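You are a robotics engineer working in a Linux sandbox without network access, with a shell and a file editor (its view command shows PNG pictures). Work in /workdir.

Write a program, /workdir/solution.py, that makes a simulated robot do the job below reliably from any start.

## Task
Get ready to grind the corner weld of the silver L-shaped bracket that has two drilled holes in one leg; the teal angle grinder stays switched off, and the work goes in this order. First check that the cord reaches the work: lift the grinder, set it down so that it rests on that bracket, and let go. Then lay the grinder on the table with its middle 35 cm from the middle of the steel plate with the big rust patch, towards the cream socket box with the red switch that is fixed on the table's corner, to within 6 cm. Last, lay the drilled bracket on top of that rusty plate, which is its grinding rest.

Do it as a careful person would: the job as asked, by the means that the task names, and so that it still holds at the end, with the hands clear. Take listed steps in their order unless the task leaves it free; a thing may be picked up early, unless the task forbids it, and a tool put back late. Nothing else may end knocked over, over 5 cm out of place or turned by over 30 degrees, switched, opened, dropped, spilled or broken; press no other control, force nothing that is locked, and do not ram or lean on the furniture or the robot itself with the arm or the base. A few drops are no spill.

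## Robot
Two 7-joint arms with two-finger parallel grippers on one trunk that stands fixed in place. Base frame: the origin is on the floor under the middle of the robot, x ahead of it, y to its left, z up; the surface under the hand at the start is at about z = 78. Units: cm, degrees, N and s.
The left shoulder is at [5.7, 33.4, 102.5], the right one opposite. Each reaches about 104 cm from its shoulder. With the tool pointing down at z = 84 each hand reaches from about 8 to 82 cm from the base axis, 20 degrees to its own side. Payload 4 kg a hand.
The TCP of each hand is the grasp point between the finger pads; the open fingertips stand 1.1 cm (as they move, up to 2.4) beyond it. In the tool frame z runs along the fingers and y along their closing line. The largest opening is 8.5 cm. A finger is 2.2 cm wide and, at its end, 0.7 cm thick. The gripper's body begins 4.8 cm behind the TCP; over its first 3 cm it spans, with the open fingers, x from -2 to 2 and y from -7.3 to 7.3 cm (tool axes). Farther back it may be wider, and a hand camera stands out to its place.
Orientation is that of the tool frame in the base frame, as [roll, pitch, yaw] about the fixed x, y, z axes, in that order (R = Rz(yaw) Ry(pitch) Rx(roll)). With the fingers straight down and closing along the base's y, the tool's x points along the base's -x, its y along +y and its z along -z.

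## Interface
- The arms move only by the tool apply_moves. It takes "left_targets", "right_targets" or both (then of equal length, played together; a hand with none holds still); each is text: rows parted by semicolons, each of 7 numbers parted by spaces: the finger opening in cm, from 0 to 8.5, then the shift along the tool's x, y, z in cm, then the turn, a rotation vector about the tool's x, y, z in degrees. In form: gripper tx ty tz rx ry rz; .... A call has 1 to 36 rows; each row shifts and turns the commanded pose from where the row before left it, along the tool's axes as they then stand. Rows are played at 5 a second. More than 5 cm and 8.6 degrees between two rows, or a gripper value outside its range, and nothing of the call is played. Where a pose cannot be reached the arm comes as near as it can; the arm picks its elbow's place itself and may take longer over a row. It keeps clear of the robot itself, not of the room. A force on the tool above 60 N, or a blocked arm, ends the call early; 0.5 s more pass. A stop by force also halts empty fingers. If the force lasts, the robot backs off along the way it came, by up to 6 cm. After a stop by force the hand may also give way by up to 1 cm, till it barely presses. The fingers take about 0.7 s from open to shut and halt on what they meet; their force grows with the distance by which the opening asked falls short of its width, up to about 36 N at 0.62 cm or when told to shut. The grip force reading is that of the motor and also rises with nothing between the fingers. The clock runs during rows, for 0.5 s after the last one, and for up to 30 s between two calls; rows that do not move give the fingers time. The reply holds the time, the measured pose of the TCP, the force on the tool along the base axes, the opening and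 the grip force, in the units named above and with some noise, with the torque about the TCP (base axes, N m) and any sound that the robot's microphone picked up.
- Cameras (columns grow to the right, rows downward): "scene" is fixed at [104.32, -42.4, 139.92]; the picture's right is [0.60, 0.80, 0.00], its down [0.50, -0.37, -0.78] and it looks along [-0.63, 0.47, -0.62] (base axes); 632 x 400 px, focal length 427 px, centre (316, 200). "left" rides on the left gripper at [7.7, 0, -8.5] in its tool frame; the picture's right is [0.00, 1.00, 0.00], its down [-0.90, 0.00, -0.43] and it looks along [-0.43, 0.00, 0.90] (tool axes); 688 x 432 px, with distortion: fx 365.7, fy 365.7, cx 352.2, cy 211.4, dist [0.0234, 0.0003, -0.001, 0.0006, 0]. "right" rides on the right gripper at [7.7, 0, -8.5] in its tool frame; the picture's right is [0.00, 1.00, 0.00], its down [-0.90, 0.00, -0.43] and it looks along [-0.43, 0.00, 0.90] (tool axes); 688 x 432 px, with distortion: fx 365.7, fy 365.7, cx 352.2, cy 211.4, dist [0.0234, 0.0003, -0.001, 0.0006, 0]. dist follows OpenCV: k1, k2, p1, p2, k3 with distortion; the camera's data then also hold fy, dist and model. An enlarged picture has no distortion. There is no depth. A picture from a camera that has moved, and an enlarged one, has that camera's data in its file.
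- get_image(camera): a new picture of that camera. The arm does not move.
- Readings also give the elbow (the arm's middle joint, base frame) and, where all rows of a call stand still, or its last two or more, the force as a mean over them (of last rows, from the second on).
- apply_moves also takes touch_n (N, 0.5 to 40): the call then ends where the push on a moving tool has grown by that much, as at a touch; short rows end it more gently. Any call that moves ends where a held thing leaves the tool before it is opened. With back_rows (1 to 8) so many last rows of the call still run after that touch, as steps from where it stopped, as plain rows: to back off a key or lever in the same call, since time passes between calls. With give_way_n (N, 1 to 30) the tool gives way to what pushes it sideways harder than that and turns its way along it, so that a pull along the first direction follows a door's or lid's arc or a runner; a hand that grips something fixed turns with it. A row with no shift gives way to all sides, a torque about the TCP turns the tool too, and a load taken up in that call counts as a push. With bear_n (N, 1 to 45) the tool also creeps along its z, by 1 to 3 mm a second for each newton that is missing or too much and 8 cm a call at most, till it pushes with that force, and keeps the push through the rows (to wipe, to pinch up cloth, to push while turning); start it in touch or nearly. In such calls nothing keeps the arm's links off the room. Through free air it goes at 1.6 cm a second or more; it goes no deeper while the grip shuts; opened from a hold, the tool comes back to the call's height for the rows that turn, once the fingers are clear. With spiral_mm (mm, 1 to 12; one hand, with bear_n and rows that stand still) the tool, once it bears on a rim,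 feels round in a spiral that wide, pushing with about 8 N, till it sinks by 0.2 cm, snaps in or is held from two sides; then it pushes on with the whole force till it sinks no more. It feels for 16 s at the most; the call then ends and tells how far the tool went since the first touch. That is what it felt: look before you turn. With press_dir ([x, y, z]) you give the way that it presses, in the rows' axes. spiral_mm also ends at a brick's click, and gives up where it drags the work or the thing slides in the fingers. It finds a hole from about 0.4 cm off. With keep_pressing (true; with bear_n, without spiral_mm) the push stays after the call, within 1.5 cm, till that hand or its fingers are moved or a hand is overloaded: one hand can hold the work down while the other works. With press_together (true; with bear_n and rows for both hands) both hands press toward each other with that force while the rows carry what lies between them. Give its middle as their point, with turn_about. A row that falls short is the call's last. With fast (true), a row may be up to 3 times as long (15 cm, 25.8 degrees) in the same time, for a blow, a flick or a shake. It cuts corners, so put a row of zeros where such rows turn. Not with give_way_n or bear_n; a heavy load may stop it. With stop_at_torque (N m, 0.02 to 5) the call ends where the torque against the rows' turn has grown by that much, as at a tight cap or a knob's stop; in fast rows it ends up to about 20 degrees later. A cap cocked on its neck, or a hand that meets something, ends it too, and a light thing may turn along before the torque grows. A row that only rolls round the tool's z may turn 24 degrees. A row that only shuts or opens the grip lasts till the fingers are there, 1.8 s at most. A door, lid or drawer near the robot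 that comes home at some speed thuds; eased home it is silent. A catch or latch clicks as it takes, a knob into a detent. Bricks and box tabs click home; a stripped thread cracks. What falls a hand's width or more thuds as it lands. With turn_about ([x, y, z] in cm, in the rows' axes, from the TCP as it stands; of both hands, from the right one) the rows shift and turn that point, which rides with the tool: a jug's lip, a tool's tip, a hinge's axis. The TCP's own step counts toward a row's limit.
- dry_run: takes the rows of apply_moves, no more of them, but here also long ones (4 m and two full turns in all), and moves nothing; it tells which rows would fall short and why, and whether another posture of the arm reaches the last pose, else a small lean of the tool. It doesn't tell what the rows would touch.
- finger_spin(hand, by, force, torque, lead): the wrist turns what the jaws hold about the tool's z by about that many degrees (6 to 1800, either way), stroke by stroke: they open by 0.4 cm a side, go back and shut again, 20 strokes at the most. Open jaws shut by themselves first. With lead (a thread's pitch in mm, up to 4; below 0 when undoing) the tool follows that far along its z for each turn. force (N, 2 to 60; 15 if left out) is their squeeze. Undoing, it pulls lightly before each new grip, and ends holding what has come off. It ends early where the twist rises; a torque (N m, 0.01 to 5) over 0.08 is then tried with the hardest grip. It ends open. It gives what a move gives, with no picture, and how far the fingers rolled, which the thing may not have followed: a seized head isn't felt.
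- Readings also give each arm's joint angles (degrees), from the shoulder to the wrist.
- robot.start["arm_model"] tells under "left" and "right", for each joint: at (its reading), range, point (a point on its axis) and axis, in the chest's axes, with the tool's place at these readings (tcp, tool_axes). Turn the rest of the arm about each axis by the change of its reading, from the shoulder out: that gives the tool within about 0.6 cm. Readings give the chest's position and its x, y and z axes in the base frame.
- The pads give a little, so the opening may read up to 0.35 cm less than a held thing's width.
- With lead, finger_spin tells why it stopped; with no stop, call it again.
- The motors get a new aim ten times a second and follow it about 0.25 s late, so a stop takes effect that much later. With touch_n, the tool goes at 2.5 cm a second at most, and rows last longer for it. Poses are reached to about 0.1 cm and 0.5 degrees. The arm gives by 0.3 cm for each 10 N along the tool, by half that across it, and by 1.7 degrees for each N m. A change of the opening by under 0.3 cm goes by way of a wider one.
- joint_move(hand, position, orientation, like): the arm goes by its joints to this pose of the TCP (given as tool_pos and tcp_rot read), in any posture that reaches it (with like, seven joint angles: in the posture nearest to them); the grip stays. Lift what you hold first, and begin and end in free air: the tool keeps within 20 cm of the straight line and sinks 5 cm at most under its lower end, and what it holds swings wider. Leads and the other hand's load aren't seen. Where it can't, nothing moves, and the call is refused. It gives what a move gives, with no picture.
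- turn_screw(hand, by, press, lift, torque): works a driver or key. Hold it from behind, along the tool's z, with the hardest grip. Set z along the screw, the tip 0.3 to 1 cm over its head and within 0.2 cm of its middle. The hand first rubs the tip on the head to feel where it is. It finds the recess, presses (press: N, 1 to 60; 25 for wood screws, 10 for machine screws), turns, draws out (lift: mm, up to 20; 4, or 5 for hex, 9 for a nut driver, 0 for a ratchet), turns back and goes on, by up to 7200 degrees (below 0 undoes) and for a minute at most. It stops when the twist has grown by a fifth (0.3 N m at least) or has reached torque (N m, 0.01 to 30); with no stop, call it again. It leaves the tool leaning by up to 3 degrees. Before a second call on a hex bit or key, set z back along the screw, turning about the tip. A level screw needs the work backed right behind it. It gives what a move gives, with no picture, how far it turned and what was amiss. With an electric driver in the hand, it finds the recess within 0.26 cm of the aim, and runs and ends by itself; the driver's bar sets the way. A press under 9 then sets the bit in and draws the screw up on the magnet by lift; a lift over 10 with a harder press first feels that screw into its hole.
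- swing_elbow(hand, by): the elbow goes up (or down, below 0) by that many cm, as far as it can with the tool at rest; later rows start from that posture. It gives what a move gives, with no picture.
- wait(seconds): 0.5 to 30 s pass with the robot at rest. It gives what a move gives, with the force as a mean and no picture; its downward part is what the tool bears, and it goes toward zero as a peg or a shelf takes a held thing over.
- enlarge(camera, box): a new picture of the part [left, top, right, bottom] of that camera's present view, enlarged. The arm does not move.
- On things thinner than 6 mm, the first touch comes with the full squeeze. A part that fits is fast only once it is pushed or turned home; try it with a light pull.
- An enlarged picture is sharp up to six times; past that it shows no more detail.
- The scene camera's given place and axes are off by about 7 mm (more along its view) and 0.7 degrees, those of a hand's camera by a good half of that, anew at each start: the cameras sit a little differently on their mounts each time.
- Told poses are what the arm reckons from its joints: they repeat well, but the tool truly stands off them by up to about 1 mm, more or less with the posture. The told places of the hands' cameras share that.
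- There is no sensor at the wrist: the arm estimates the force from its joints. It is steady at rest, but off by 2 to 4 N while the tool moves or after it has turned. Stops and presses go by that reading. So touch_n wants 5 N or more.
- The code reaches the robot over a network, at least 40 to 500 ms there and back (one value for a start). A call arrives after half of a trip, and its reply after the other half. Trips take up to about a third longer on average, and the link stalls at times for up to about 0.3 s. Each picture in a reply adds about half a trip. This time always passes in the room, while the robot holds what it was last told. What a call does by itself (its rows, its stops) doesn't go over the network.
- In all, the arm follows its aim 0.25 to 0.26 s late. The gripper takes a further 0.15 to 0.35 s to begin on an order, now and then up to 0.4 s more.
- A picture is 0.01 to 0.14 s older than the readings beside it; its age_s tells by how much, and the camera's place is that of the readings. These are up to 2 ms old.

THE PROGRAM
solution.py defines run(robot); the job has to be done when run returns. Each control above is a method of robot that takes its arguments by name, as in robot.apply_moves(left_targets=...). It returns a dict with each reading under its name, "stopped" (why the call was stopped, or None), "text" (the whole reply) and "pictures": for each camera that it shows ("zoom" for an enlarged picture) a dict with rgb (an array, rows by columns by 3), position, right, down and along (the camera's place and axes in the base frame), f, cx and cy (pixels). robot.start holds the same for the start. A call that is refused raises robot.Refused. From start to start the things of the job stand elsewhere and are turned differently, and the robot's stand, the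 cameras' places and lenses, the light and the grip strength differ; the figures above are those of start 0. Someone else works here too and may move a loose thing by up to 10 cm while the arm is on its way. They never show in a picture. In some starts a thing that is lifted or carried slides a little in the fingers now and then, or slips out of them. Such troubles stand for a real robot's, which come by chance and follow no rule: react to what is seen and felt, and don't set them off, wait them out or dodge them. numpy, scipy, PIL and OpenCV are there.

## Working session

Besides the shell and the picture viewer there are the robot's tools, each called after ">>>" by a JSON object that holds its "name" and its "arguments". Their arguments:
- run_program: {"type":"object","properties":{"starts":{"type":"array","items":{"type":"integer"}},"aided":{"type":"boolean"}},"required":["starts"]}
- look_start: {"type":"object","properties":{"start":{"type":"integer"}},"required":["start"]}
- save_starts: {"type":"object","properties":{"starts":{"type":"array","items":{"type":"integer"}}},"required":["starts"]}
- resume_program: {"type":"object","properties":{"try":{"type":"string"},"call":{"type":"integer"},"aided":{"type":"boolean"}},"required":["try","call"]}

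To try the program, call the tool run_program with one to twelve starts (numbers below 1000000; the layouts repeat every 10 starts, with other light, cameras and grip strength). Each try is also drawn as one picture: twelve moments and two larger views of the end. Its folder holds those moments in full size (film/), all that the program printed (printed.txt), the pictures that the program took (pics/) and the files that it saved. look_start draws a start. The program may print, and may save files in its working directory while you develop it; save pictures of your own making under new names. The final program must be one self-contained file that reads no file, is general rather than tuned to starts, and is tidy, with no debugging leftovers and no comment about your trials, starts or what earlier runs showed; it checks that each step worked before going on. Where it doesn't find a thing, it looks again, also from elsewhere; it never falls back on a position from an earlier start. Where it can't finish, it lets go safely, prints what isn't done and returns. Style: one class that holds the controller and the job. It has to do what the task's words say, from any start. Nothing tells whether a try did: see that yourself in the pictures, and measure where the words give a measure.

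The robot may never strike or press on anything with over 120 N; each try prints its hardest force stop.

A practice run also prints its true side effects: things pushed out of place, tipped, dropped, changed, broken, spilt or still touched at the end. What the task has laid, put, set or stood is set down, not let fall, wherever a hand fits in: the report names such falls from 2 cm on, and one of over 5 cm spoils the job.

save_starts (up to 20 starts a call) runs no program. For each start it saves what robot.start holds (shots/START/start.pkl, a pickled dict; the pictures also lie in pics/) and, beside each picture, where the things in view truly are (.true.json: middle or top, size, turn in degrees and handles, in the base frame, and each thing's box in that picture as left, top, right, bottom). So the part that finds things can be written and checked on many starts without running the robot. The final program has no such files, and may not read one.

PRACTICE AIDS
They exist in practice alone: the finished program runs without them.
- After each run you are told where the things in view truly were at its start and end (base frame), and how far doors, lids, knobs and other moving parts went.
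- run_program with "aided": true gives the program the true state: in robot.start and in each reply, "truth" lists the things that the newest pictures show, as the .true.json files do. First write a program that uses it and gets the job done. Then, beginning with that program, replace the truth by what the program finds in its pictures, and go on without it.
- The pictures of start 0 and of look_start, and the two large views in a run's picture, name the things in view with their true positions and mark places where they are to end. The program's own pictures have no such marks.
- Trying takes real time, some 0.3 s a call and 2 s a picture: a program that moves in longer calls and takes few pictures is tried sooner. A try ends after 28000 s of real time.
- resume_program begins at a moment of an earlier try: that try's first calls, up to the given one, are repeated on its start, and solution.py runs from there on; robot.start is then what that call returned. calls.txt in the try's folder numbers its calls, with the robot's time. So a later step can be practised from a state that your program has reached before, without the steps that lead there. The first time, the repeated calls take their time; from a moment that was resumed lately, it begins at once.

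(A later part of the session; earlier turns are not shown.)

```bash
cd /workdir && cat src/f_job.py
```

```text
    # ---- handling

    def lying(self, place, height=0.0):
        return np.array([place[0], place[1], self.table + height, place[2], 0.0, 0.0])

    def apart(self, name, one, two):
        """How far any point of a thing is from itself between two poses."""
        return max(self.length(a - b).max() for a, b in zip(self.solids(name, one), self.solids(name, two)))

    def grasp_pose(self, name, grip):
        """Where to take the thing; a tilt or height too small to be real is left out."""
        pose = self.where[name]
        tool = self.tool_at(pose, np.array(grip.pose))
        if abs(pose[4]) < 3 and abs(pose[5]) < 5:
            tool[3:] = np.add(grip.pose[3:], [pose[3], 0, 0])
            if tool[2] < self.table + grip.pose[2] + 0.5:
                tool[2] = self.table + grip.pose[2]
        return tool

    def holds(self, hand, grip):
        return abs(self.state[hand + "_gripper_width"] - grip.width) < 0.55

    def reach_for(self, name, hand, grip):
        """Bring the open hand just over the thing; tells whether all is still where the plan has it."""
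        planned = dict(self.where)
        self.park(OTHER[hand])
        if not self.travel(hand, self.above(hand, self.backed(self.grasp_pose(name, grip), 12))):
            return False
        self.observe(name)
        if any(self.apart(n, planned[n], self.where[n]) > 2 for n in STACK) or self.parked(hand):
            return False
        self.opening[hand] = grip.opening
        self.move(hand, [self.backed(self.grasp_pose(name, grip), 12)])
        seen = self.where[name]
        pose, share, _ = self.refine(name, seen, self.look(hand), FLAT, (1.0, 0.6, 0.4))
        self.dev_found(name, [(pose, share, _)], pose, [])  #DEV
        if share < 0.55 or self.apart(name, seen, pose) > 1.2:
            self.move(hand, [self.above(hand, self.pose(hand))])
            self.observe(name)
            return False
        self.where[name] = pose
        return True

    def grasp(self, name, hand, grip):
        """Close on the thing from just over it; tells whether it sits in the hand as meant."""
        target = self.grasp_pose(name, grip)
        self.move(hand, [self.backed(target, 9)], 1.0)
        self.move(hand, [target], 0.4, touch_n=8)
        if self.length(self.pose(hand)[:3] - target[:3]) > 0.8 or not self.stays(name, self.look(OTHER[hand], "scene")):
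            return False
        self.fingers(hand, 0.0)
        return self.holds(hand, grip)

    def slide(self, name, hand, grip, places):
        """Draw the thing along the table, where the arm reaches too far to bear its weight."""
        here = self.raised(self.pose(hand), 0.25 * grip.lifts)
        hold = self.hold_on(self.where[name], hand)
        path = [self.tool_at(self.lying(place), hold) for place in places[1:]]
        for pose in path:
            pose[[2, 4, 5]] = here[[2, 4, 5]]
        done = self.move(hand, path, 0.8, 3.0, touch_n=32) and self.holds(hand, grip)
        self.follow(name, hand, hold)
        return done

    def follow(self, name, hand, hold):
        """Note where the thing is if the hand still has this hold on it."""
        place, axes = self.frame(hand)
        turn = axes @ self.axes(hold).T
        self.where[name] = np.array([*(place - turn @ hold[:3]), *Rotation.from_matrix(turn).as_euler("ZYX", degrees=True)])

    def moved_along(self, pose, before, after):
        """The pose that keeps its place beside a thing that has shifted on the table."""
        turn, (x, y) = after[3] - before[3], pose[:2] - before[:2]
        return np.array([*self.carried(np.array([*after[:2], turn]), x, y), pose[2], pose[3] + turn, 0.0, 0.0])

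    def hover(self, name, hand, grip, places, landmark):
        """Lift the thing and take it low over the table to the last place, watching its seat in the hand and the landmark.

        Where either has changed too much, it ends over bare table instead and says so.
        """
        def glide(through, lean=0.0):
            path = [self.raised(self.tool_at(pose, hold), 0, lean) for pose in through]
            arrived = self.move(hand, path, 0.6, 2.5, touch_n=13)
            self.follow(name, hand, hold)
            return arrived

        droop = 3.0 if name == "grinder" else 0.0
        meant = hold = self.raised(grip.pose, 0, -droop)
        crowded, end = self.crowding(name, places, 1.0)[0] > 0, len(places) - 1
        heights = np.where(ndimage.binary_dilation(crowded), HIGH_CARRY, LOW_CARRY)
        poses = [self.lying(place, height) for place, height in zip(places, heights)]
        last_bare = np.maximum.accumulate(np.where(crowded, 0, np.arange(len(places))))
        onto_landmark = (self.footprint(name, poses[end]) & self.footprint(landmark, self.where[landmark])).any()
        done, at = self.move(hand, [self.raised(self.pose(hand), 1.4, -0.7 * droop)], 0.3), -1
        for stop in sorted({0, last_bare[end], end}):
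            done, at = done and glide(poses[at + 1:stop + 1]), stop
            if not self.holds(hand, grip) or self.state[hand + "_contact_force"][2] > 11 - WEIGHT[name]:
                return False
            if not done:
                at = self.length(places[:, :2] - self.where[name][:2]).argmin()
                break
            pictures = self.look(OTHER[hand], "scene") if name == "grinder" else self.look()
            noted = dict(self.where)
            if not self.stays(name, pictures):
                hold, slid = self.hold_on(self.where[name], hand), self.apart(name, noted[name], self.where[name])
                firm = self.length(hold[:3] - meant[:3]) < 1.6 and np.abs(self.wrap(hold[3:] - meant[3:])).max() < 10
                done = 0 < slid < 6 and (firm or stop == end and onto_landmark)
            if not self.stays(landmark, pictures, FLAT):
                if onto_landmark:
                    poses[end] = self.moved_along(poses[end], noted[landmark], self.where[landmark])
                done = done and 0 < self.apart(landmark, noted[landmark], self.where[landmark]) < 5
            self.dev('hold', hold - meant, '' if done else 'NOTE abort')  #DEV
            if not done:
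                break
        if not done and last_bare[at] < at:
            glide(poses[last_bare[at]:at][::-1])
        return done and glide(poses[end:], droop)

    def carry(self, name, hand, grip, places, landmark):
        """Carry the thing along the places; whatever happens, it is then lowered till it touches."""
        try:
            done = self.hover(name, hand, grip, places, landmark)
        finally:
            here, hold = self.pose(hand), self.hold_on(self.where[name], hand)
            if self.state[hand + "_gripper_width"] > 0.7 * grip.width:
                lowest = self.raised(here, self.table + grip.pose[2] - 0.8 - here[2])
                self.move(hand, [lowest], 0.25, touch_n=5 + 0.7 * WEIGHT[name])
                self.follow(name, hand, hold)
        return done and self.holds(hand, grip)

    def let_go(self, name, hand, grip):
        """Give the thing's weight over to what it lies on, open and withdraw."""
        for _ in range(28):
            height = self.pose(hand)[2] - self.table - grip.pose[2]
            if self.opening[hand] > 0 or self.state[hand + "_gripper_width"] < 0.7 * grip.width or height < -0.4:
                break
            self.state = self.robot.wait(seconds=0.5)
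            if self.state[hand + "_contact_force"][2] > (-5 if height < REST_HEIGHT[name] + 1 else 3):
                break
            self.move(hand, [self.raised(self.pose(hand), -0.25)])
        self.fingers(hand, grip.opening)
        self.withdraw(hand, grip)

    def withdraw(self, hand, grip):
        """Step back, as the disc's rim can hook on the open gripper, and rise while feeling that nothing comes along."""
        low = self.pose(hand)
        for _ in range(3):
            low[:2] -= 1.1 * grip.lifts * self.unit(low[3])
            self.move(hand, [low], 0.5)
            if self.move(hand, [self.backed(low, 4)], 0.4, touch_n=8):
                break
            self.move(hand, [low], 0.5)
        self.move(hand, [self.backed(low, 11)], 1.2)
        self.opening[hand] = OPEN
        self.move(hand, [self.above(hand, self.backed(low, 11))])

    def set_upright(self, shunned):
        """Roll a grinder that has tipped on its side back, holding its body by the edges."""
        pose = self.where["grinder"]
        side, place = np.sign(pose[5]), self.rolled(pose, 0.0)[[0, 1, 3]]
        ways = product(HANDS, GRIPS["grinder"][1:])
        hand, grip = min(ways, key=lambda way: 30 * self.effort("grinder", place, *way, False)[1] + shunned.get(way, 0))
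        shunned[hand, grip] = 2 * shunned.get((hand, grip), 0) + 5
        from_middle = self.raised(grip.pose, 0.8 - GRINDER_MIDDLE[2])
        aslant = self.tool_at(np.array([*GRINDER_MIDDLE, 0, 0, -45 * side]), from_middle)
        grip = grip._replace(pose=tuple(aslant), width=6.5)
        if self.reach_for("grinder", hand, grip):
            if self.grasp("grinder", hand, grip):
                pose, path = self.where["grinder"], []
                for roll in np.linspace(pose[5], 10 * side, 6)[1:]:
                    path.append(self.tool_at(self.rolled(pose, roll), aslant))
                    path[-1][:2] += 3.6 * np.radians(pose[5] - roll) * self.unit(pose[3] + 90)
                self.move(hand, path, 0.5, 3.0, touch_n=32)
                self.follow("grinder", hand, aslant)
            self.let_go("grinder", hand, grip)
            self.observe("grinder")

    def bring(self, name, landmark, goals, achieved):
        """Move a thing, leg by leg, until it has been set down and the pictures show that it has got there."""
        shunned, settled = {}, True
        for _ in range(16):
            if settled and achieved():
                return
            if name == "grinder" and self.tipped(self.where[name]):
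                self.set_upright(shunned)
                continue
            hand, grip, stretches = self.plan(name, goals(), shunned)
            before, done = self.where[name], False
            path = [self.tool_at(self.lying(place, aloft * HIGH_CARRY), np.array(grip.pose))
                    for aloft, places in stretches for place in places]
            if self.reach_for(name, hand, grip) and (self.reachable(hand, path) or shunned.get((hand, grip), 0) > 20):
                try:
                    if self.grasp(name, hand, grip):
                        settled = done = all(self.carry(name, hand, grip, places, landmark) if aloft
                                             else self.slide(name, hand, grip, places) for aloft, places in stretches)
                finally:
                    self.let_go(name, hand, grip)
                self.observe(name)
            if not done: self.dev('NOTE leg failed')  #DEV
            if not done and self.apart(name, before, self.where[name]) < 2.5:
                shunned[hand, grip] = 2 * shunned.get((hand, grip), 0) + 10
        if not achieved():
            raise RuntimeError("the %s did not get to its place" % name)

    # ---- the job

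    def across_bracket(self):
        """The grinder bridges the corner, flange on one leg and tail on the other, best with its cord toward the robot."""
        goals, flange, tail = [], 6.9, -8.1
        for legs, (crossing, extra) in product(((0, 1), (1, 0)), ((46, 3), (54, 0), (63, 6))):
            rests = (flange - tail) * self.unit(crossing)[:, None] * np.eye(3)[list(legs)] + [1.25, 1.25, 0]
            front, back = self.placed(rests, self.where["bracket"])[:, :2]
            heading = self.bearing(front - back)
            pose = self.lying([*(front - flange * self.unit(heading)), heading], REST_HEIGHT["grinder"])
            goals.append((pose, extra + 20 * (1 - self.unit(heading)[0])))
        return goals

    def grinder_rests(self):
        pose = self.where["grinder"]
        ends = self.placed(np.array([[-9.0, 0, 0], [7.5, 0, 0]]), pose)[:, 2] - self.table
        return ends.min() > 1.5 and any(self.apart("grinder", pose, goal) < 5 for goal, _ in self.across_bracket())

    def spot(self):
        plate = self.where["plate"][:2]
        return plate + 35.0 * self.unit(self.bearing(self.box - plate))

    def at_spot(self):
        places = np.array([[*self.spot(), heading] for heading in range(0, 360, 10)], float)
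        crowded, overhang = self.crowding("grinder", places)
        return [(self.lying(place), extra) for place, extra in zip(places, 6 * crowded + 10 * overhang)]

    def grinder_laid(self, tolerance=2.5):
        pose = self.where["grinder"]
        middle = self.placed(GRINDER_MIDDLE, pose)
        return self.length(middle[:2] - self.spot()) < tolerance and middle[2] < self.table + 4.3 and not self.tipped(pose)

    def on_plate(self):
        """Corner on corner, both legs lie on the plate and the bracket's weight falls well between them."""
        plate = self.where["plate"]
        places = np.array([[*plate[:2], plate[3] + turn] for turn in (0, 90, 180, 270)])
        places[:, :2] = [self.carried(place, *corner) for place, corner in zip(places, [(-8.8, -6.8), (-6.8, -8.8)] * 2)]
        clutter = ndimage.binary_dilation(self.clutter | self.footprint("grinder", self.where["grinder"]), iterations=3)
        poses = [self.lying(place, REST_HEIGHT["bracket"]) for place in places]
        return [(pose, extra + 5 * (clutter & self.footprint("bracket", pose)).sum())
                for pose, extra in zip(poses, (0, 15, 0, 15))]

    def bracket_laid(self):
        return any(self.apart("bracket", self.where["bracket"], goal) < 1.3 for goal, _ in self.on_plate())

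    def lay_out(self):
        """Lay the grinder aside, then the bracket on the plate, and again if either is no longer right afterwards."""
        for _ in range(4):
            self.bring("grinder", "plate", self.at_spot, self.grinder_laid)
            self.bring("bracket", "plate", self.on_plate, lambda: self.bracket_laid() or not self.grinder_laid(4.0))
            for hand in HANDS:
                self.park(hand)
            self.observe("bracket")
            if self.grinder_laid(4.0) and self.bracket_laid():
                return
        raise RuntimeError("things did not stay where they were laid")

    def run(self):
        cord_checked = False
        try:
            self.survey()
            self.bring("grinder", "bracket", self.across_bracket, self.grinder_rests)
            self.state = self.robot.wait(seconds=2.0)
            cord_checked = True
            self.lay_out()
        except Exception as trouble:
            steps = {"rest the grinder on the drilled bracket": cord_checked,
                     "lay the grinder 35 cm from the plate": cord_checked and self.grinder_laid(4.0),
                     "lay the bracket on the plate": cord_checked and self.bracket_laid()}
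            undone = "; ".join(step for step, done in steps.items() if not done)
            print("Stopped: %s. Not done: %s." % (trouble, undone or "the last check"))
        else:
            print("The job is done.")
```

```bash
cd /workdir && cat src/b_camera.py src/c_find.py
```

```text
    # ---- cameras

    def develop(self, camera, raw):
        """A picture without distortion, with its camera's pose and the mask of what the robot does not hide."""
        lens = np.array([[raw["f"], 0, raw["cx"]], [0, raw.get("fy", raw["f"]), raw["cy"]], [0, 0, 1.0]])
        rgb = np.ascontiguousarray(raw["rgb"])
        if raw.get("dist") is not None:
            warp = cv2.initUndistortRectifyMap(lens, np.array(raw["dist"], float), None, lens, rgb.shape[1::-1], cv2.CV_32F)
            rgb = cv2.remap(rgb, *warp, cv2.INTER_CUBIC, borderMode=cv2.BORDER_REPLICATE)
        told = np.array(raw["position"], float), np.array([raw["right"], raw["down"], raw["along"]], float)
        picture = {"camera": camera, "rgb": rgb, "lens": lens, "told": told}
        picture["position"], picture["axes"] = self.corrected(picture, self.mount[camera])
        picture["clear"] = self.clear_of_robot(picture)
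        return picture

    @staticmethod
    def corrected(picture, mount):
        position, axes = picture["told"]
        return position + mount[:3] @ axes, Rotation.from_rotvec(mount[3:], degrees=True).as_matrix().T @ axes

    @staticmethod
    def project(picture, points):
        seen = (points - picture["position"]) @ (picture["lens"] @ picture["axes"]).T
        return np.where(seen[..., 2:] > 0.5, seen[..., :2] / np.maximum(seen[..., 2:], 0.5), -1e4)

    @staticmethod
    def unproject(picture, pixels, height):
        rays = np.insert(np.asarray(pixels, float), 2, 1.0, -1) @ np.linalg.inv(picture["lens"]).T @ picture["axes"]
        return picture["position"] + rays * (height - picture["position"][2]) / rays[..., 2:]

    @staticmethod
    def sample(image, pixels):
        pixels = np.clip(pixels, -1e4, 1e4).astype(np.float32)
        if pixels.ndim == 2:
            return cv2.remap(image, pixels[None], None, cv2.INTER_LINEAR)[0]
        return cv2.remap(image, pixels, None, cv2.INTER_LINEAR)

    @staticmethod
    def plane(area, scale, height):
        """A level grid of points, x along its columns and y along its rows, scale of them to the cm."""
        x, y = np.meshgrid(np.arange(area[0], area[2], 1 / scale), np.arange(area[1], area[3], 1 / scale))
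        return np.dstack([x, y, np.full_like(x, height)])

    def clear_of_robot(self, picture):
        clear = np.ones(picture["rgb"].shape[:2], np.uint8)
        ball = np.array([v for v in product((-1, 0, 1), repeat=3) if any(v)], float)
        ball /= self.length(ball)[:, None]
        for hand in HANDS:
            place, axes = self.frame(hand)
            gap = self.state[hand + "_gripper_width"] / 2
            tip = 2.5 - 1.3 * (gap / 4.25) ** 2
            pad = ((gap, tip), (gap + 0.8, tip), (gap, tip - 4), (gap + 1.6, tip - 4))
            link = ((gap + 0.6, tip - 3.7), (gap + 1.6, tip - 3.7), (gap + 4.2, -6.2), (0.5, -8), (6, -9))
            solids = [place + np.array([(x, side * y, z) for x in (-half, half) for y, z in section]) @ axes.T
                      for section, half in ((pad, 1.2), (link, 1.7)) for side in (-1, 1)]
            if hand != picture["camera"]:
                elbow = np.array(self.state[hand + "_elbow"])
                joints = [place - 10 * axes[:, 2], place - HAND * axes[:, 2], elbow, SHOULDER[hand]]
                solids += [np.vstack([a + 6 * ball, b + 6 * ball]) for a, b in zip(joints, joints[1:])]
                solids.append(place + axes @ (CAMERA_AT - [0, 0, 2]) + 5 * ball)
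            for solid in solids:
                ahead = solid[(solid - picture["position"]) @ picture["axes"][2] > 0.6]
                if len(ahead) > 2:
                    cv2.fillConvexPoly(clear, cv2.convexHull(self.project(picture, ahead).astype(np.int32)), 0)
        return cv2.erode(clear, np.ones((9, 9), np.uint8), borderValue=0).astype(np.float32)

    def from_above(self, picture, scale):
        """The picture's grey values laid out on the table's plane, and where they hold."""
        pixels = self.project(picture, self.plane(AREA, scale, self.table))
        grey = self.sample(cv2.cvtColor(picture["rgb"], cv2.COLOR_RGB2GRAY), pixels)
        return grey, self.sample(picture["clear"], pixels) > 0.99

    def calibrate(self, pictures):
        """Find how the cameras sit on their mounts, and the table's height, from marks that two pictures share."""
        scale, sift, marks, pairs = 6.0, cv2.SIFT_create(1500, contrastThreshold=0.012), [], []
        for picture in pictures:
            grey, valid = self.from_above(picture, scale)
            points, codes = sift.detectAndCompute(grey, cv2.erode(valid.astype(np.uint8), np.ones((13, 13), np.uint8)))
            if len(points) > 20:
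                marks.append((picture, np.array([p.pt for p in points]) / scale + AREA[:2], codes))
        for (one, spots_one, codes_one), (two, spots_two, codes_two) in combinations(marks, 2):
            near = (self.length(spots_one[:, None] - spots_two) < 8).astype(np.uint8)
            ranked = cv2.BFMatcher().knnMatch(codes_one, codes_two, 2, near)
            best = [m[0] for m in ranked if len(m) == 2 and m[0].distance < min(0.6 * m[1].distance, 220)]
            if len(best) >= 15:
                best = best[::len(best) // 100 + 1]
                ends = (one, spots_one[[m.queryIdx for m in best]]), (two, spots_two[[m.trainIdx for m in best]])
                pairs.append([(p, self.project(p, np.insert(spots, 2, self.table, 1))) for p, spots in ends])
        spread, nominal = np.array([0.3] * 12 + [0.8] * 6 + [0.3]), self.table

        def misfit(errors):
            self.mount, self.table = dict(zip(self.mount, errors[:18].reshape(3, 6))), nominal + errors[18]
            for p in pictures:
                p["position"], p["axes"] = self.corrected(p, self.mount[p["camera"]])
            apart = [(self.unproject(*a, self.table) - self.unproject(*b, self.table))[:, :2].ravel() for a, b in pairs]
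            return np.concatenate([0.1 * errors / spread, *apart])

        errors = np.zeros(19)
        for tolerance in (1.0, 0.12):
            errors = least_squares(misfit, errors, loss="cauchy", f_scale=tolerance, max_nfev=30).x
        self.residual = misfit(errors), len(pairs)  #DEV
        misfit(errors)

    def balance(self, pictures):
        """Take each camera's white from the bright parts of the table."""
        for camera in self.mount:
            shades = []
            for picture in (p for p in pictures if p["camera"] == camera):
                pixels = self.project(picture, self.plane((30, -45, 95, 45), 1, self.table))
                shades.append(self.sample(picture["rgb"], pixels)[self.sample(picture["clear"], pixels) > 0.99])
            shades = np.vstack(shades).astype(np.float32)
            self.white[camera] = np.median(shades[shades.sum(1) >= np.percentile(shades.sum(1), 60)], 0)

    def colours(self, picture):
        """Brightness, redness and blueness of each pixel, as logarithms relative to the table."""
        if "colours" not in picture:
            rgb = cv2.GaussianBlur(picture["rgb"].astype(np.float32), (0, 0), 0.8)
            red, green, blue = cv2.split(np.log(rgb / self.white[picture["camera"]] + 0.05))
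            picture["colours"] = cv2.merge([green, red - green, blue - green])
        return picture["colours"]

    # ---- finding things

    @staticmethod
    def make_shapes():
        """The things in their frames: x runs to the grinder's head, and from the bracket's corner along its long leg."""
        def block(*spans):
            return np.array(list(product(*spans)), float)

        def barrel(*sections):
            across, up = np.sign(ring.T) * np.abs(ring.T) ** 0.55
            return np.vstack([np.stack([x - 0.04 * h * up, w * across, 3.33 + 0.04 * x + h * up], 1)
                              for x, w, h in sections])

        ring = Job.unit(np.arange(0.0, 360.0, 7.5))
        disc = 5.72 * ring @ [[1, 0, 0.05], [0, 1, 0]] + [11.4, 0, 8.95]
        teal, steel = ((-0.3, -0.6, 0.2), (4.0, 0.52, 0.5)), ((-0.45, -0.16, 0.15), (8.0, 0.14, 0.18))
        return {
            "grinder": [Part(disc, (-0.43, -0.14, 0.16), (0.55, 0.16, 0.16), True),
                        Part(barrel((-5.0, 2.92, 2.7), (4.4, 2.92, 2.7)), *teal, True),
                        Part(barrel((-11.8, 1.3, 1.3), (-11.2, 2.4, 2.4), (-9.0, 2.78, 2.75), (-5.0, 2.92, 2.7)),
                             (-0.7, -0.34, 0.17), (2.0, 0.32, 0.4), True),
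                        Part(barrel((4.4, 3.1, 3.1), (5.7, 3.73, 3.55), (8.5, 3.73, 3.55)), *teal, True),
                        Part(barrel((8.5, 3.8, 3.5), (14.5, 2.5, 2.5)), None, None, False)],
            "bracket": [Part(block((0.05, 24.9), (0.11, 2.39), (2.45,)), *steel, True),
                        Part(block((0.11, 2.39), (2.39, 19.1), (2.45,)), *steel, True)],
            "plate": [Part(block((-5, 5), (-3.5, 3.5), (0.8,)), (-0.7, 0.39, -0.23), (1.0, 0.22, 0.2), False),
                      Part(block((-8, 8), (-6, 6), (0, 0.8)), (-0.85, 0.0, 0.05), (0.8, 0.3, 0.3), True)],
            "box": [Part(block((-2, 2), (3.1, 5.5), (6.6,)), (-1.0, 0.88, -0.03), (1.5, 0.5, 0.25), False),
                    Part(block((-2.5, 2.5), (-6.6, -2.2), (8.3,)), (-1.7, -0.04, 0.05), (1.0, 0.2, 0.2), False),
                    Part(block((-4.4, 4.4), (-8.8, 8.8), (6.3,)), (0.25, -0.07, 0.06), (0.7, 0.15, 0.18), True)]}

    def unlike(self, picture, pixels, part):
        """How unlike the part's colour the picture is at these pixels, from 0 to 1."""
        return np.minimum(self.length((self.sample(self.colours(picture), pixels) - part.colour) / part.spread), 1.0)

    def candidates(self, name, pictures, area, height, count, least=0.06):
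        """The poses at which the thing's top view matches the pictures' colours best."""
        scale, half, maps = 2.0, 58, []
        parts = [part for part in self.shapes[name] if part.colour]
        for part in parts:
            grid = self.plane(area, scale, height + np.percentile(part.points[:, 2], 60))
            total, weight = 0.0, 1e-9
            for picture in pictures:
                pixels = self.project(picture, grid)
                worth = self.sample(picture["clear"], pixels) * (50 / self.length(grid - picture["position"])) ** 4
                total, weight = total + worth * (1 - self.unlike(picture, pixels, part)), weight + worth
            maps.append((total / weight).astype(np.float32))
        best, turn = np.zeros_like(maps[0]), np.zeros_like(maps[0])
        for heading in range(0, 180 if name == "plate" else 360, 5):
            label = np.zeros((2 * half + 1, 2 * half + 1), np.uint8)
            for k, part in reversed(list(enumerate(parts, 1))):
                corners = self.placed(part.points, np.array([0, 0, 0, heading, 0, 0]))[:, :2] * scale + half
                cv2.fillConvexPoly(label, cv2.convexHull(np.round(corners * 16).astype(np.int32)), k, shift=4)
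            score = 0.0
            for k, likeness in enumerate(maps, 1):
                inside = (label == k).astype(np.float32)
                around = cv2.dilate(inside, np.ones((7, 7), np.uint8)) * (label != k) * (label == 0 if part.sharp else 1)
                kernel = inside / inside.sum() - around / max(around.sum(), 1)
                score += cv2.filter2D(likeness, -1, kernel, borderType=cv2.BORDER_CONSTANT)
            turn, best = np.where(score > best, heading, turn), np.maximum(score, best)
        poses = []
        for _ in range(count):
            _, top, _, (column, row) = cv2.minMaxLoc(best)
            if top > least * len(parts):
                poses.append(np.array([*grid[row, column, :2], height, turn[row, column], 0, 0], float))
                self.tops = getattr(self, 'tops', []) + [top / len(parts)]  #DEV
            cv2.circle(best, (column, row), 7, 0, -1)
        return poses

    def outline(self, name, pose, picture, cover):
        """For each sharp part, points of its outline that are in view, with their outward directions in the picture."""
        parts = self.shapes[name]
        flat = [self.project(picture, self.placed(part.points, pose)).astype(np.float32) for part in parts]
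        covers = [self.project(picture, solid).astype(np.float32) for solid in cover]
        eye = Rotation.from_euler("ZYX", pose[3:], degrees=True).apply(picture["position"] - pose[:3], inverse=True)
        for k, part in enumerate(parts):
            on_top = part.points[:, 2].min() > max(p.points[:, 2].max() for p in parts if p is not part)
            averted = on_top and eye[2] - part.points[:, 2].mean() < 0.15 * self.length(eye)
            if not part.sharp or flat[k].min() <= -1e4 or averted:
                continue
            order, points, outward = cv2.convexHull(flat[k], returnPoints=False)[:, 0], [], []
            for a, b in zip(order, np.roll(order, -1)):
                count, side = int(self.length(part.points[b] - part.points[a]) / 0.6 + 0.4), flat[k][b] - flat[k][a]
                points += [part.points[a] + (i + 0.5) / count * (part.points[b] - part.points[a]) for i in range(count)]
                outward += [np.array([side[1], -side[0]]) / self.length(side)] * count
            points, outward = np.array(points), np.array(outward)
            clear = picture["clear"].copy()
            for other in covers + ([] if on_top else flat[:k] + flat[k + 1:]):
                cv2.fillConvexPoly(clear, cv2.convexHull(other.astype(np.int32)), 0)
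            shown = self.sample(clear, self.project(picture, self.placed(points, pose)) + 3 * outward) > 0.99
            if shown.any():
                yield part, points[shown], outward[shown]

    def edges(self, name, pose, picture, reach, cover):
        """Where the picture shows the thing's outline, sought within reach of where this pose puts it."""
        steps = np.arange(-13, 14)
        for part, points, outward in self.outline(name, pose, picture, cover):
            spots = self.placed(points, pose)
            pixels, size = self.project(picture, spots), picture["lens"][0, 0] / self.length(spots - picture["position"])
            stride = np.maximum(reach * size / 10, 0.5)[:, None] * outward
            lines = pixels[:, None] + steps[:, None] * stride[:, None]
            along = (0.2 * size[:, None] * outward[:, ::-1] * [1, -1])[:, None]
            profile = np.mean([self.unlike(picture, lines + shift * along, part) for shift in (-1, 0, 1)], 0)
            rise = ndimage.correlate1d(profile, np.array([-1, -2, -2, 0, 2, 2, 1]) / 5, axis=1)
            rise *= ndimage.minimum_filter1d(self.sample(picture["clear"], lines), 5, axis=1) * (1 - (steps / 16) ** 2)
            peak = 3 + rise[:, 3:-3].argmax(1)
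            before, top, after = (rise[np.arange(len(peak)), peak + i] for i in (-1, 0, 1))
            offset = steps[peak] + np.clip((after - before) / np.maximum(2 * (2 * top - before - after), 1e-6), -1, 1)
            blur, trust = 0.002 * picture["lens"][0, 0] + 0.45, np.clip(top / 0.2, 0, 1)
            yield picture, points, outward, pixels + offset[:, None] * stride, blur, trust

    def refine(self, name, pose, pictures, freedom=FLAT, reaches=(2.0, 1.2, 0.7, 0.45)):
        """Fit the pose to the outline; gives it, the share of the outline that agrees, and the length seen."""
        start, share, seen = pose, 0.0, 0.0
        cover = [solid for n in STACK[STACK.index(name) + 1:] if n in self.where for solid in self.solids(n, self.where[n])]
        for reach in reaches:
            found = [edge for picture in pictures for edge in self.edges(name, pose, picture, reach, cover)]
            if not found:
                return pose, 0.0, 0.0
            trust = np.concatenate([edge[5] for edge in found])

            def gaps(guess):
                return np.hstack([((self.project(picture, self.placed(points, guess)) - pixels) * outward).sum(1) / blur
                                  for picture, points, outward, pixels, blur, _ in found])

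            def misfit(guess):
                gap = gaps(guess)
                return np.append(0.35 * trust * gap / np.hypot(1, gap / (6 * reach)), (guess - start) / freedom)

            pose = least_squares(misfit, pose, x_scale=freedom, max_nfev=15).x
            share, seen = np.mean((np.abs(gaps(pose)) < 2.2) & (trust > 0.45)), 0.6 * len(trust)
        return pose, share, seen

    def holes(self, pose, picture):
        """How dark the second darkest round spot on a bracket's short leg is; 0 if the picture can't tell."""
        along, across = np.meshgrid(np.arange(4.0, 18.6, 0.1), np.arange(0.85, 1.7, 0.1))
        spots = self.placed(np.column_stack([across.ravel(), along.ravel(), np.full(along.size, 2.5)]), pose)
        pixels = self.project(picture, spots).reshape(*along.shape, 2)
        ray = spots.mean(0) - picture["position"]
        if self.sample(picture["clear"], pixels).min() < 0.99 or -ray[2] * picture["lens"][0, 0] / (ray @ ray) < 4.5:
            return 0.0
        light = np.exp(self.sample(self.colours(picture), pixels)[..., 0])
        dip = (1 - light[:, 8:-8] / np.minimum(light[:, :-16], light[:, 16:])).max(0)
        return dip[np.abs(np.arange(len(dip)) - dip.argmax()) > 25].max()

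    def map_table(self, pictures):
        """The table's extent and the clutter on it, by the cm. Bare table looks the same from two sides."""
        def local(image):
            return cv2.GaussianBlur(image, (0, 0), 4.5)

        def patches(mask, least):
            labels, _ = ndimage.label(mask)
            return mask & (np.bincount(labels.ravel())[labels] >= least)

        views, agreement, darkest = [], 0.0, 9.0
        for picture in pictures:
            grey, valid = self.from_above(picture, 4.0)
            grey = np.log((grey + np.float32(8)) / self.white[picture["camera"]][1])
            marks = np.tanh((cv2.GaussianBlur(grey, (0, 0), 0.9) - cv2.GaussianBlur(grey, (0, 0), 2.5)) / 0.02)
            rays = (self.plane(AREA, 4.0, self.table) - picture["position"]).astype(np.float32)
            views.append((marks, np.sqrt(local(marks ** 2)) + 0.03, valid, rays[..., :2] / rays[..., 2:]))
            darkest = np.minimum(darkest, np.where(valid & (self.length(views[-1][3]) < 0.8), grey, 9.0))
        for (a, size_a, valid_a, slant_a), (b, size_b, valid_b, slant_b) in combinations(views, 2):
            apart = valid_a & valid_b & (self.length(slant_a - slant_b) > 0.4)
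            agreement = np.maximum(agreement, apart * local(a * b) / (size_a * size_b))
        bare = agreement[::4, ::4] > 0.72
        wide = patches(ndimage.binary_opening(bare, iterations=3), 250)
        if not wide.any():
            raise RuntimeError("the table top was not found")
        extent = np.zeros(bare.shape, np.uint8)
        cv2.fillConvexPoly(extent, cv2.convexHull(cv2.findNonZero(wide.astype(np.uint8))), 1)
        cord = ndimage.binary_dilation(darkest < -1.25, iterations=10)[::4, ::4]
        clutter = ndimage.binary_opening(~bare & ~cord, np.ones((2, 2)))
        for name, margin in (("grinder", 5), ("bracket", 3), ("plate", 3)):
            clutter &= ~ndimage.binary_dilation(self.footprint(name, self.where[name]), iterations=margin)
        self.extent, self.clutter = extent > 0, ndimage.binary_dilation(patches(clutter, 14))

    def solids(self, name, pose):
        return [self.placed(part.points, pose) for part in self.shapes[name]]

    def footprint(self, name, pose):
        mask = np.zeros(self.plane(AREA, 1, 0.0).shape[:2], np.uint8)
        for solid in self.solids(name, pose):
            cv2.fillConvexPoly(mask, cv2.convexHull(np.round(solid[:, :2] - AREA[:2]).astype(np.int32)), 1)
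        return mask > 0

    def look(self, *cameras):
        return [self.develop(camera, self.robot.get_image(camera=camera)["pictures"][camera])
                for camera in cameras or self.mount]

    @staticmethod
    def tipped(pose):
        return abs(pose[5]) > 45

    def rolled(self, pose, roll):
        """The grinder at the same place, rolled to this angle about its length."""
        before, after = np.interp(np.abs([pose[5], roll]), (0, 40, ON_ITS_SIDE), (3.3, 4.1, 3.85))
        middle = self.placed(GRINDER_MIDDLE, pose) + [0, 0, after - before]
        turned = np.array([0, 0, 0, pose[3], 0, roll])
        turned[:3] = middle - self.placed(GRINDER_MIDDLE, turned)
        return turned

    def find(self, name, pictures, within=None, freedom=LOOSE):
        """Update where a thing is, seeking it within so many cm of its last place, or everywhere."""
        def merit(fit):
            return (fit[1] - 0.4) * np.sqrt(fit[2])

        if name == "plate":
            freedom = FLAT
        if within:
            last = self.where[name]
            fits, guesses = [self.refine(name, last, pictures, freedom)], []
            if fits[0][1] < 0.8 or fits[0][2] < 50:
                area = (*(last[:2] - within - 25), *(last[:2] + within + 25))
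                guesses = [guess for height in np.arange(self.table, max(last[2], self.table) + 1.2, 2.3)
                           for guess in self.candidates(name, pictures, area, height, 2)
                           if self.length(guess[:2] - last[:2]) < within]
        else:
            fits, guesses = [], [guess for guess in self.candidates(name, pictures, AREA, self.table, 4)
                                 if name != "bracket" or self.drilled(guess, pictures)]
        fits = sorted(fits + [self.refine(name, guess, pictures, freedom) for guess in guesses], key=merit, reverse=True)
        if name == "grinder" and fits and (fits[0][1] < 0.85 or self.tipped(fits[0][0])):
            fits += [self.refine(name, self.rolled(fit[0], side * ON_ITS_SIDE), pictures, freedom)
                     for fit in fits[:2] for side in (-1, 1)]
            fits.append(self.refine(name, self.rolled(max(fits, key=merit)[0], 0.0), pictures, freedom))
        pose, share, seen = max(fits, key=merit, default=(None, 0.0, 0.0))
        self.dev_found(name, fits, pose, pictures)  #DEV
        if share < 0.6 or seen < 18:
            return False
        self.where[name] = pose
        return True

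    def stays(self, name, pictures, freedom=LOOSE):
        """Whether the pictures leave the thing's noted pose standing; where they show another, that is noted."""
        noted = self.where[name]
        _, share, seen = self.refine(name, noted, pictures, SNUG, (0.7, 0.45))
        self.dev('  stays', name, share, seen)  #DEV
        if share > 0.7 or seen < 15:
            return True
        if not self.find(name, pictures, 18, freedom):
            return share > 0.4
        if self.apart(name, noted, self.where[name]) > 1.2:
            self.dev('NOTE changed', name, self.where[name] - noted)  #DEV
            return False
        self.where[name] = noted
        return True

    def observe(self, name):
        """Measure one thing afresh, and the others where they have moved."""
        pictures = self.look()
        for other in sorted(STACK[::-1], key=name.__ne__):
            if other == name or not self.stays(other, pictures):
                self.locate(other, pictures)

    def drilled(self, guess, pictures):
        pose = self.refine("bracket", guess, pictures)[0]
        return max(self.holes(pose, picture) for picture in pictures) > 0.16

    def locate(self, name, pictures):
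        """Find a thing in these pictures, else with both arms out of the way, else all over the table."""
        if self.find(name, pictures, 22):
            return
        for hand in HANDS:
            self.park(hand)
        if not (self.find(name, self.look(), 22) or self.find(name, self.sweep(0.0)) or self.find(name, self.sweep(1.0))):
            raise RuntimeError("the %s was not found again" % name)

    def sweep(self, variant):
        """Pictures of the whole table from both hands; each variant looks from other places."""
        pictures = []
        for hand in sorted(HANDS, key=self.parked):
            for view in VIEWS:
                self.travel(hand, self.sided(hand, view + variant * np.array([3, 6, -5, -15, 3, 0])))
                pictures += self.look(hand)
            self.park(hand)
        return pictures + self.look()

    def survey(self):
        pictures = [self.develop(camera, raw) for camera, raw in self.robot.start["pictures"].items() if camera in HANDS]
        for variant in (0.0, 1.0, -0.8):
            pictures = pictures[-6:] + self.sweep(variant)
            self.calibrate(pictures)
            self.balance(pictures)
            missing = [name for name in STACK[::-1] if not self.find(name, pictures)]
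            boxes = self.candidates("box", pictures, AREA, self.table, 1, least=0.24)
            if boxes and not missing:
                break
        else:
            raise RuntimeError("not found: the " + ", the ".join(missing or ["socket box"]))
        self.box = boxes[0][:2]
        self.map_table(pictures)
        for guess in self.candidates("bracket", pictures, AREA, self.table, 4):
            if self.length(guess[:2] - self.where["bracket"][:2]) > 5 and self.refine("bracket", guess, pictures)[1] > 0.6:
                self.clutter |= self.footprint("bracket", guess)
        self.dev_survey()  #DEV
```

```bash
cd /workdir && cat src/e_plan.py src/g_dev.py; cat dev/ed.py dev/ev.sh
```

```text
    # ---- planning

    def carried(self, places, x, y):
        """Where a point of a thing is when the thing is at these places (x, y, heading)."""
        return places[..., :2] + x * self.unit(places[..., 2]) + y * self.unit(places[..., 2] + 90)

    def crowding(self, name, places, margin=2.0):
        """By how many cm a thing at these places comes too near to others, and by how many it overhangs the table."""
        others = np.any([self.footprint(n, self.where[n]) for n in STACK if n != name], 0)
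        room = ndimage.distance_transform_edt(~(self.clutter & self.extent | others))
        outside = ndimage.distance_transform_edt(~ndimage.binary_erosion(self.extent, iterations=3))
        if name != "grinder":
            outside += np.maximum(10 - ndimage.distance_transform_edt(~self.footprint("grinder", self.where["grinder"])), 0)
        crowded, overhang = 0.0, 0.0
        for x, y, radius in SPINE[name]:
            cells = np.moveaxis(self.carried(places, x, y) - AREA[:2], -1, 0)[::-1]
            crowded += np.maximum(radius + margin - ndimage.map_coordinates(room, cells, order=1, mode="nearest"), 0)
            overhang += ndimage.map_coordinates(outside, cells, order=1, mode="nearest")
        return crowded, overhang

    def effort(self, name, places, hand, grip, aloft):
        """The strain of holding a thing at these places, and that of also coming to it or leaving it there."""
        x, y, z, turn, lean, _ = grip.pose
        tools = np.zeros((*places.shape[:-1], 6)) + [0, 0, self.table + z + aloft * LOW_CARRY, turn, lean, 0]
        tools[..., :2] = self.carried(places, x, y)
        tools[..., 3] += places[..., 2]
        holding = self.strain(hand, tools, WEIGHT[name] * aloft)
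        tools[..., :2] -= 8 * np.sin(np.radians(lean)) * self.unit(tools[..., 3])
        tools[..., 2] += 8 * np.cos(np.radians(lean))
        return holding, np.maximum(holding, self.strain(hand, tools))

    def plan(self, name, goals, shunned, slack=0.0):
        """The first leg of the cheapest way to bring a thing to one of the goals, by carrying, sliding and changing grips.

        Gives the hand, the grip and the stretches, each as (aloft, places). shunned holds added costs of (hand, grip).
        Where there is no way, it plans again with less margin to the arm's limits.
        """
        def price(strain, limit=1.0):
            return np.where(strain > limit + slack, np.inf, np.maximum(strain - 0.3, 0) ** 2)

        def link(source, sink, cost):
            usable = np.isfinite(cost)
            edges.append((source[usable], sink[usable], cost[usable].astype(np.float32)))

        start, pitch, edges = self.where[name], np.array([3.0, 3.0, 15.0]), []
        corner = np.array([start[0] % 3 + 12, start[1] % 3 - 75, start[3]])
        grid = corner + pitch * np.moveaxis(np.indices((33, 50, 24)), 0, -1)
        first = tuple(np.round((start[[0, 1, 3]] - corner) / pitch).astype(int))
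        modes = [(hand, grip, aloft) for hand in HANDS for grip in GRIPS[name] for aloft in (True, False)
                 if (grip.lifts if aloft else grip.slides)]
        nodes = np.arange((len(modes) + 1) * grid[..., 0].size, dtype=np.int32).reshape(-1, *grid.shape[:3])
        crowded, overhang = self.crowding(name, grid)
        overhang[[0, -1]] = overhang[:, [0, -1]] = np.inf
        landing = 6 * crowded + 10 * overhang
        for m, (hand, grip, aloft) in enumerate(modes):
            holding, reaching = self.effort(name, grid, hand, grip, aloft)
            toll = 8 * price(holding) + (1 + 0.08 * crowded + 2 * overhang if aloft else 2.5 + landing)
            for hop in filter(any, product((-1, 0, 1), repeat=3)):
                sideways = np.abs(self.unit(grid[..., 2] + 90) @ hop[:2] + hop[2]) * (0 if grip.lifts else 3)
                onward = [np.roll(layer, np.negative(hop), (0, 1, 2)) for layer in (nodes[m], toll)]
                link(nodes[m], onward[0], self.length(hop) * (toll + onward[1]) / 2 + sideways)
            taking = 40 * price(reaching, 0.9)
            taking[first] = 40 * price(reaching[first], 1.05) if aloft or start[2] < self.table + 1.8 else np.inf
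            link(nodes[-1], nodes[m], 30 + taking + shunned.get((hand, grip), 0))
            link(nodes[m], nodes[-1], 1 + 10 * price(reaching) + landing)
            if grip.lifts and not aloft:
                link(nodes[m], nodes[m - 1], np.full_like(landing, 3))
                link(nodes[m - 1], nodes[m], 3 + landing)
        source, sink, cost = map(np.concatenate, zip(*edges))
        graph = sparse.csr_matrix((cost, (source, sink)), shape=(nodes.size, nodes.size))
        spent, before = dijkstra(graph, indices=nodes[-1][first], return_predecessors=True)

        ends = []
        for goal, extra in goals:
            place = goal[[0, 1, 3]]
            around = ((place - corner) // pitch).astype(int) + list(product((0, 1), repeat=3))
            cells = tuple((around % grid.shape[:3]).T)
            for m, (hand, grip, aloft) in enumerate(modes):
                if aloft or goal[2] < self.table + 0.3:
                    node = min(nodes[m][cells], key=lambda n: spent[n])
                    _, leaving = self.effort(name, place, hand, grip, aloft)
                    ends.append((spent[node] + extra + 40 * price(leaving), node, place))
        total, node, place = min(ends, key=lambda end: end[0])
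        if not np.isfinite(total):
            if slack > 0.5:
                raise RuntimeError("the arms can't bring the %s there" % name)
            return self.plan(name, goals, shunned, slack + 0.3)

        way = []
        while before[node] >= 0:
            m, *cell = np.unravel_index(node, nodes.shape)
            way.insert(0, (m, grid[tuple(cell)]))
            node = before[node]
        way.append((way[-1][0], place))
        self.dev_plan(name, total, way, modes)  #DEV
        stretches = []
        for m, steps in groupby(way, key=lambda step: step[0]):
            if m == len(modes):
                break
            stretches.append((modes[m][2], self.smoothed(np.array([place for _, place in steps]))))
        return *modes[way[0][0]][:2], [stretch for stretch in stretches if len(stretch[1]) > 1]

    @staticmethod
    def smoothed(places):
        places[:, 2] = np.unwrap(places[:, 2], period=360)
        for _ in range(3):
            places[1:-1] = (places[:-2] + 2 * places[1:-1] + places[2:]) / 4
        return places

    def dev(self, *a):  #DEV
        with open('log.txt', 'a') as f: print(*[np.round(v, 2).tolist() if isinstance(v, (np.ndarray, float)) else v for v in a], file=f)  #DEV
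    def dev_found(self, name, fits, pose, pictures):  #DEV
        T = getattr(self.robot, 'true_pose', lambda n: None)(name)  #DEV
        e = None if T is None or pose is None else np.r_[(pose - T)[:3], (pose[3] - T[3] + 90) % 180 - 90]  #DEV
        self.dev('  find', name, pose, ' '.join('%.2f/%d' % f[1:] for f in fits), *([] if e is None else ['err', e]))  #DEV
    def dev_survey(self):  #DEV
        import pickle; pickle.dump({k: getattr(self, k) for k in 'mount table white where box clutter extent'.split()}, open('cal.pkl', 'wb'))  #DEV
        self.dev('survey', self.table, self.box, self.spot(), np.median(abs(self.residual[0])), self.residual[1])  #DEV
    def dev_plan(self, name, total, way, modes):  #DEV
        self.dev('PLAN', name, float(total), *['|' if m == len(modes) else '%s%d%s>%s' % (modes[m][0][0], GRIPS[name].index(modes[m][1]), 'sA'[modes[m][2]], np.round(list(g)[-1][1]).astype(int).tolist()) for m, g in groupby(way, key=lambda s: s[0])])  #DEV
class Spy:  #DEV
    def __init__(self, robot):  #DEV
        self.r, self.start, self.Refused, self.truth, self.st, self.n = robot, robot.start, robot.Refused, {}, robot.start, 0  #DEV
    def true_pose(self, name):  #DEV
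        o = self.truth.get({'grinder': 'angle grinder', 'bracket': 'drilled steel bracket', 'plate': 'rusty base plate'}[name])  #DEV
        if o is None: return None  #DEV
        (x, y, z), a = o['centre'], o['yaw']  #DEV
        if name == 'bracket': return np.array([*(np.array([x, y]) - 9.65 * Job.unit(a) - 12.55 * Job.unit(a - 90)), z - 1.3, a - 90, 0, 0.])  #DEV
        return np.array([x, y, z - (3.3 if name == 'grinder' else .4), a, 0, 0.])  #DEV
    def __getattr__(self, call):  #DEV
        def f(**kw):  #DEV
            import pickle  #DEV
            self.n += 1  #DEV
            try: r = getattr(self.r, call)(**kw)  #DEV
            except self.Refused as e: Job.dev(None, 'REFUSED', call, str(e)[:200]); raise  #DEV
            self.truth.update({o['name']: o for o in r.get('truth') or []})  #DEV
            if call == 'get_image':  #DEV
                c = kw['camera']; p = dict(r['pictures'][c]); p['rgb'] = cv2.imencode('.jpg', p['rgb'], [1, 97, cv2.IMWRITE_JPEG_SAMPLING_FACTOR, cv2.IMWRITE_JPEG_SAMPLING_FACTOR_444])[1]  #DEV
                pickle.dump(dict(pic=p, cam=c, truth=dict(self.truth), st={k: v for k, v in self.st.items() if k not in ('pictures', 'truth')}), open('p%03d_%s.pkl' % (self.n, c[0]), 'wb'))  #DEV
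            elif call == 'enlarge': pass  #DEV
            elif call == 'dry_run':  #DEV
                if 'short' in r['text']: Job.dev(None, 'DRY', r['text'][:300])  #DEV
            else:  #DEV
                self.st = r; h = self.h = kw.get('hand') or ('left' if 'left_targets' in kw else 'right' if 'right_targets' in kw else self.h)  #DEV
                Job.dev(None, '#%d' % self.n, r['time'], call[0], h[0], *r[h + '_tool_pos'], *r[h + '_tcp_rot'][:0:-1], 'F', *np.round(r[h + '_contact_force']).astype(int), 'w', r[h + '_gripper_width'], round(r[h + '_grasp_force']), 'J', *np.round(r[h + '_joint angles']).astype(int), 'STOP ' + r['stopped'][:40] if r['stopped'] else '', 'HEARD %s' % r['heard'] if r.get('heard') else '')  #DEV
            return r  #DEV
        return f  #DEV


def run(robot):
    robot = Spy(robot)  #DEV
    Job(robot).run()
def sub(f,a,b):
    f='/workdir/src/'+f; s=open(f).read(); assert s.count(a)==1,(f,a,s.count(a)); open(f,'w').write(s.replace(a,b))
def between(f,a,b,new):
    f='/workdir/src/'+f; s=open(f).read(); i=s.index(a); k=s.index(b,i); open(f,'w').write(s[:i]+new+s[k:])
#!/bin/bash
# ev.sh NNN : events only
for d in /workdir/runs/$1_*; do echo "== ${d##*_} legs $(grep -c PLAN $d/log.txt)"; grep -E 'HEARD| s [lr] |REFUSED|DRY|True|NOTE|w 8\..*STOP|w 6\.0. 0 .*STOP' $d/log.txt | sed 's/ J [-0-9 ]*/ /; s/, / /g; s/stopped in row//; s/ (\(left\|right\) hand): the.*//' | cut -c1-150; done
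```

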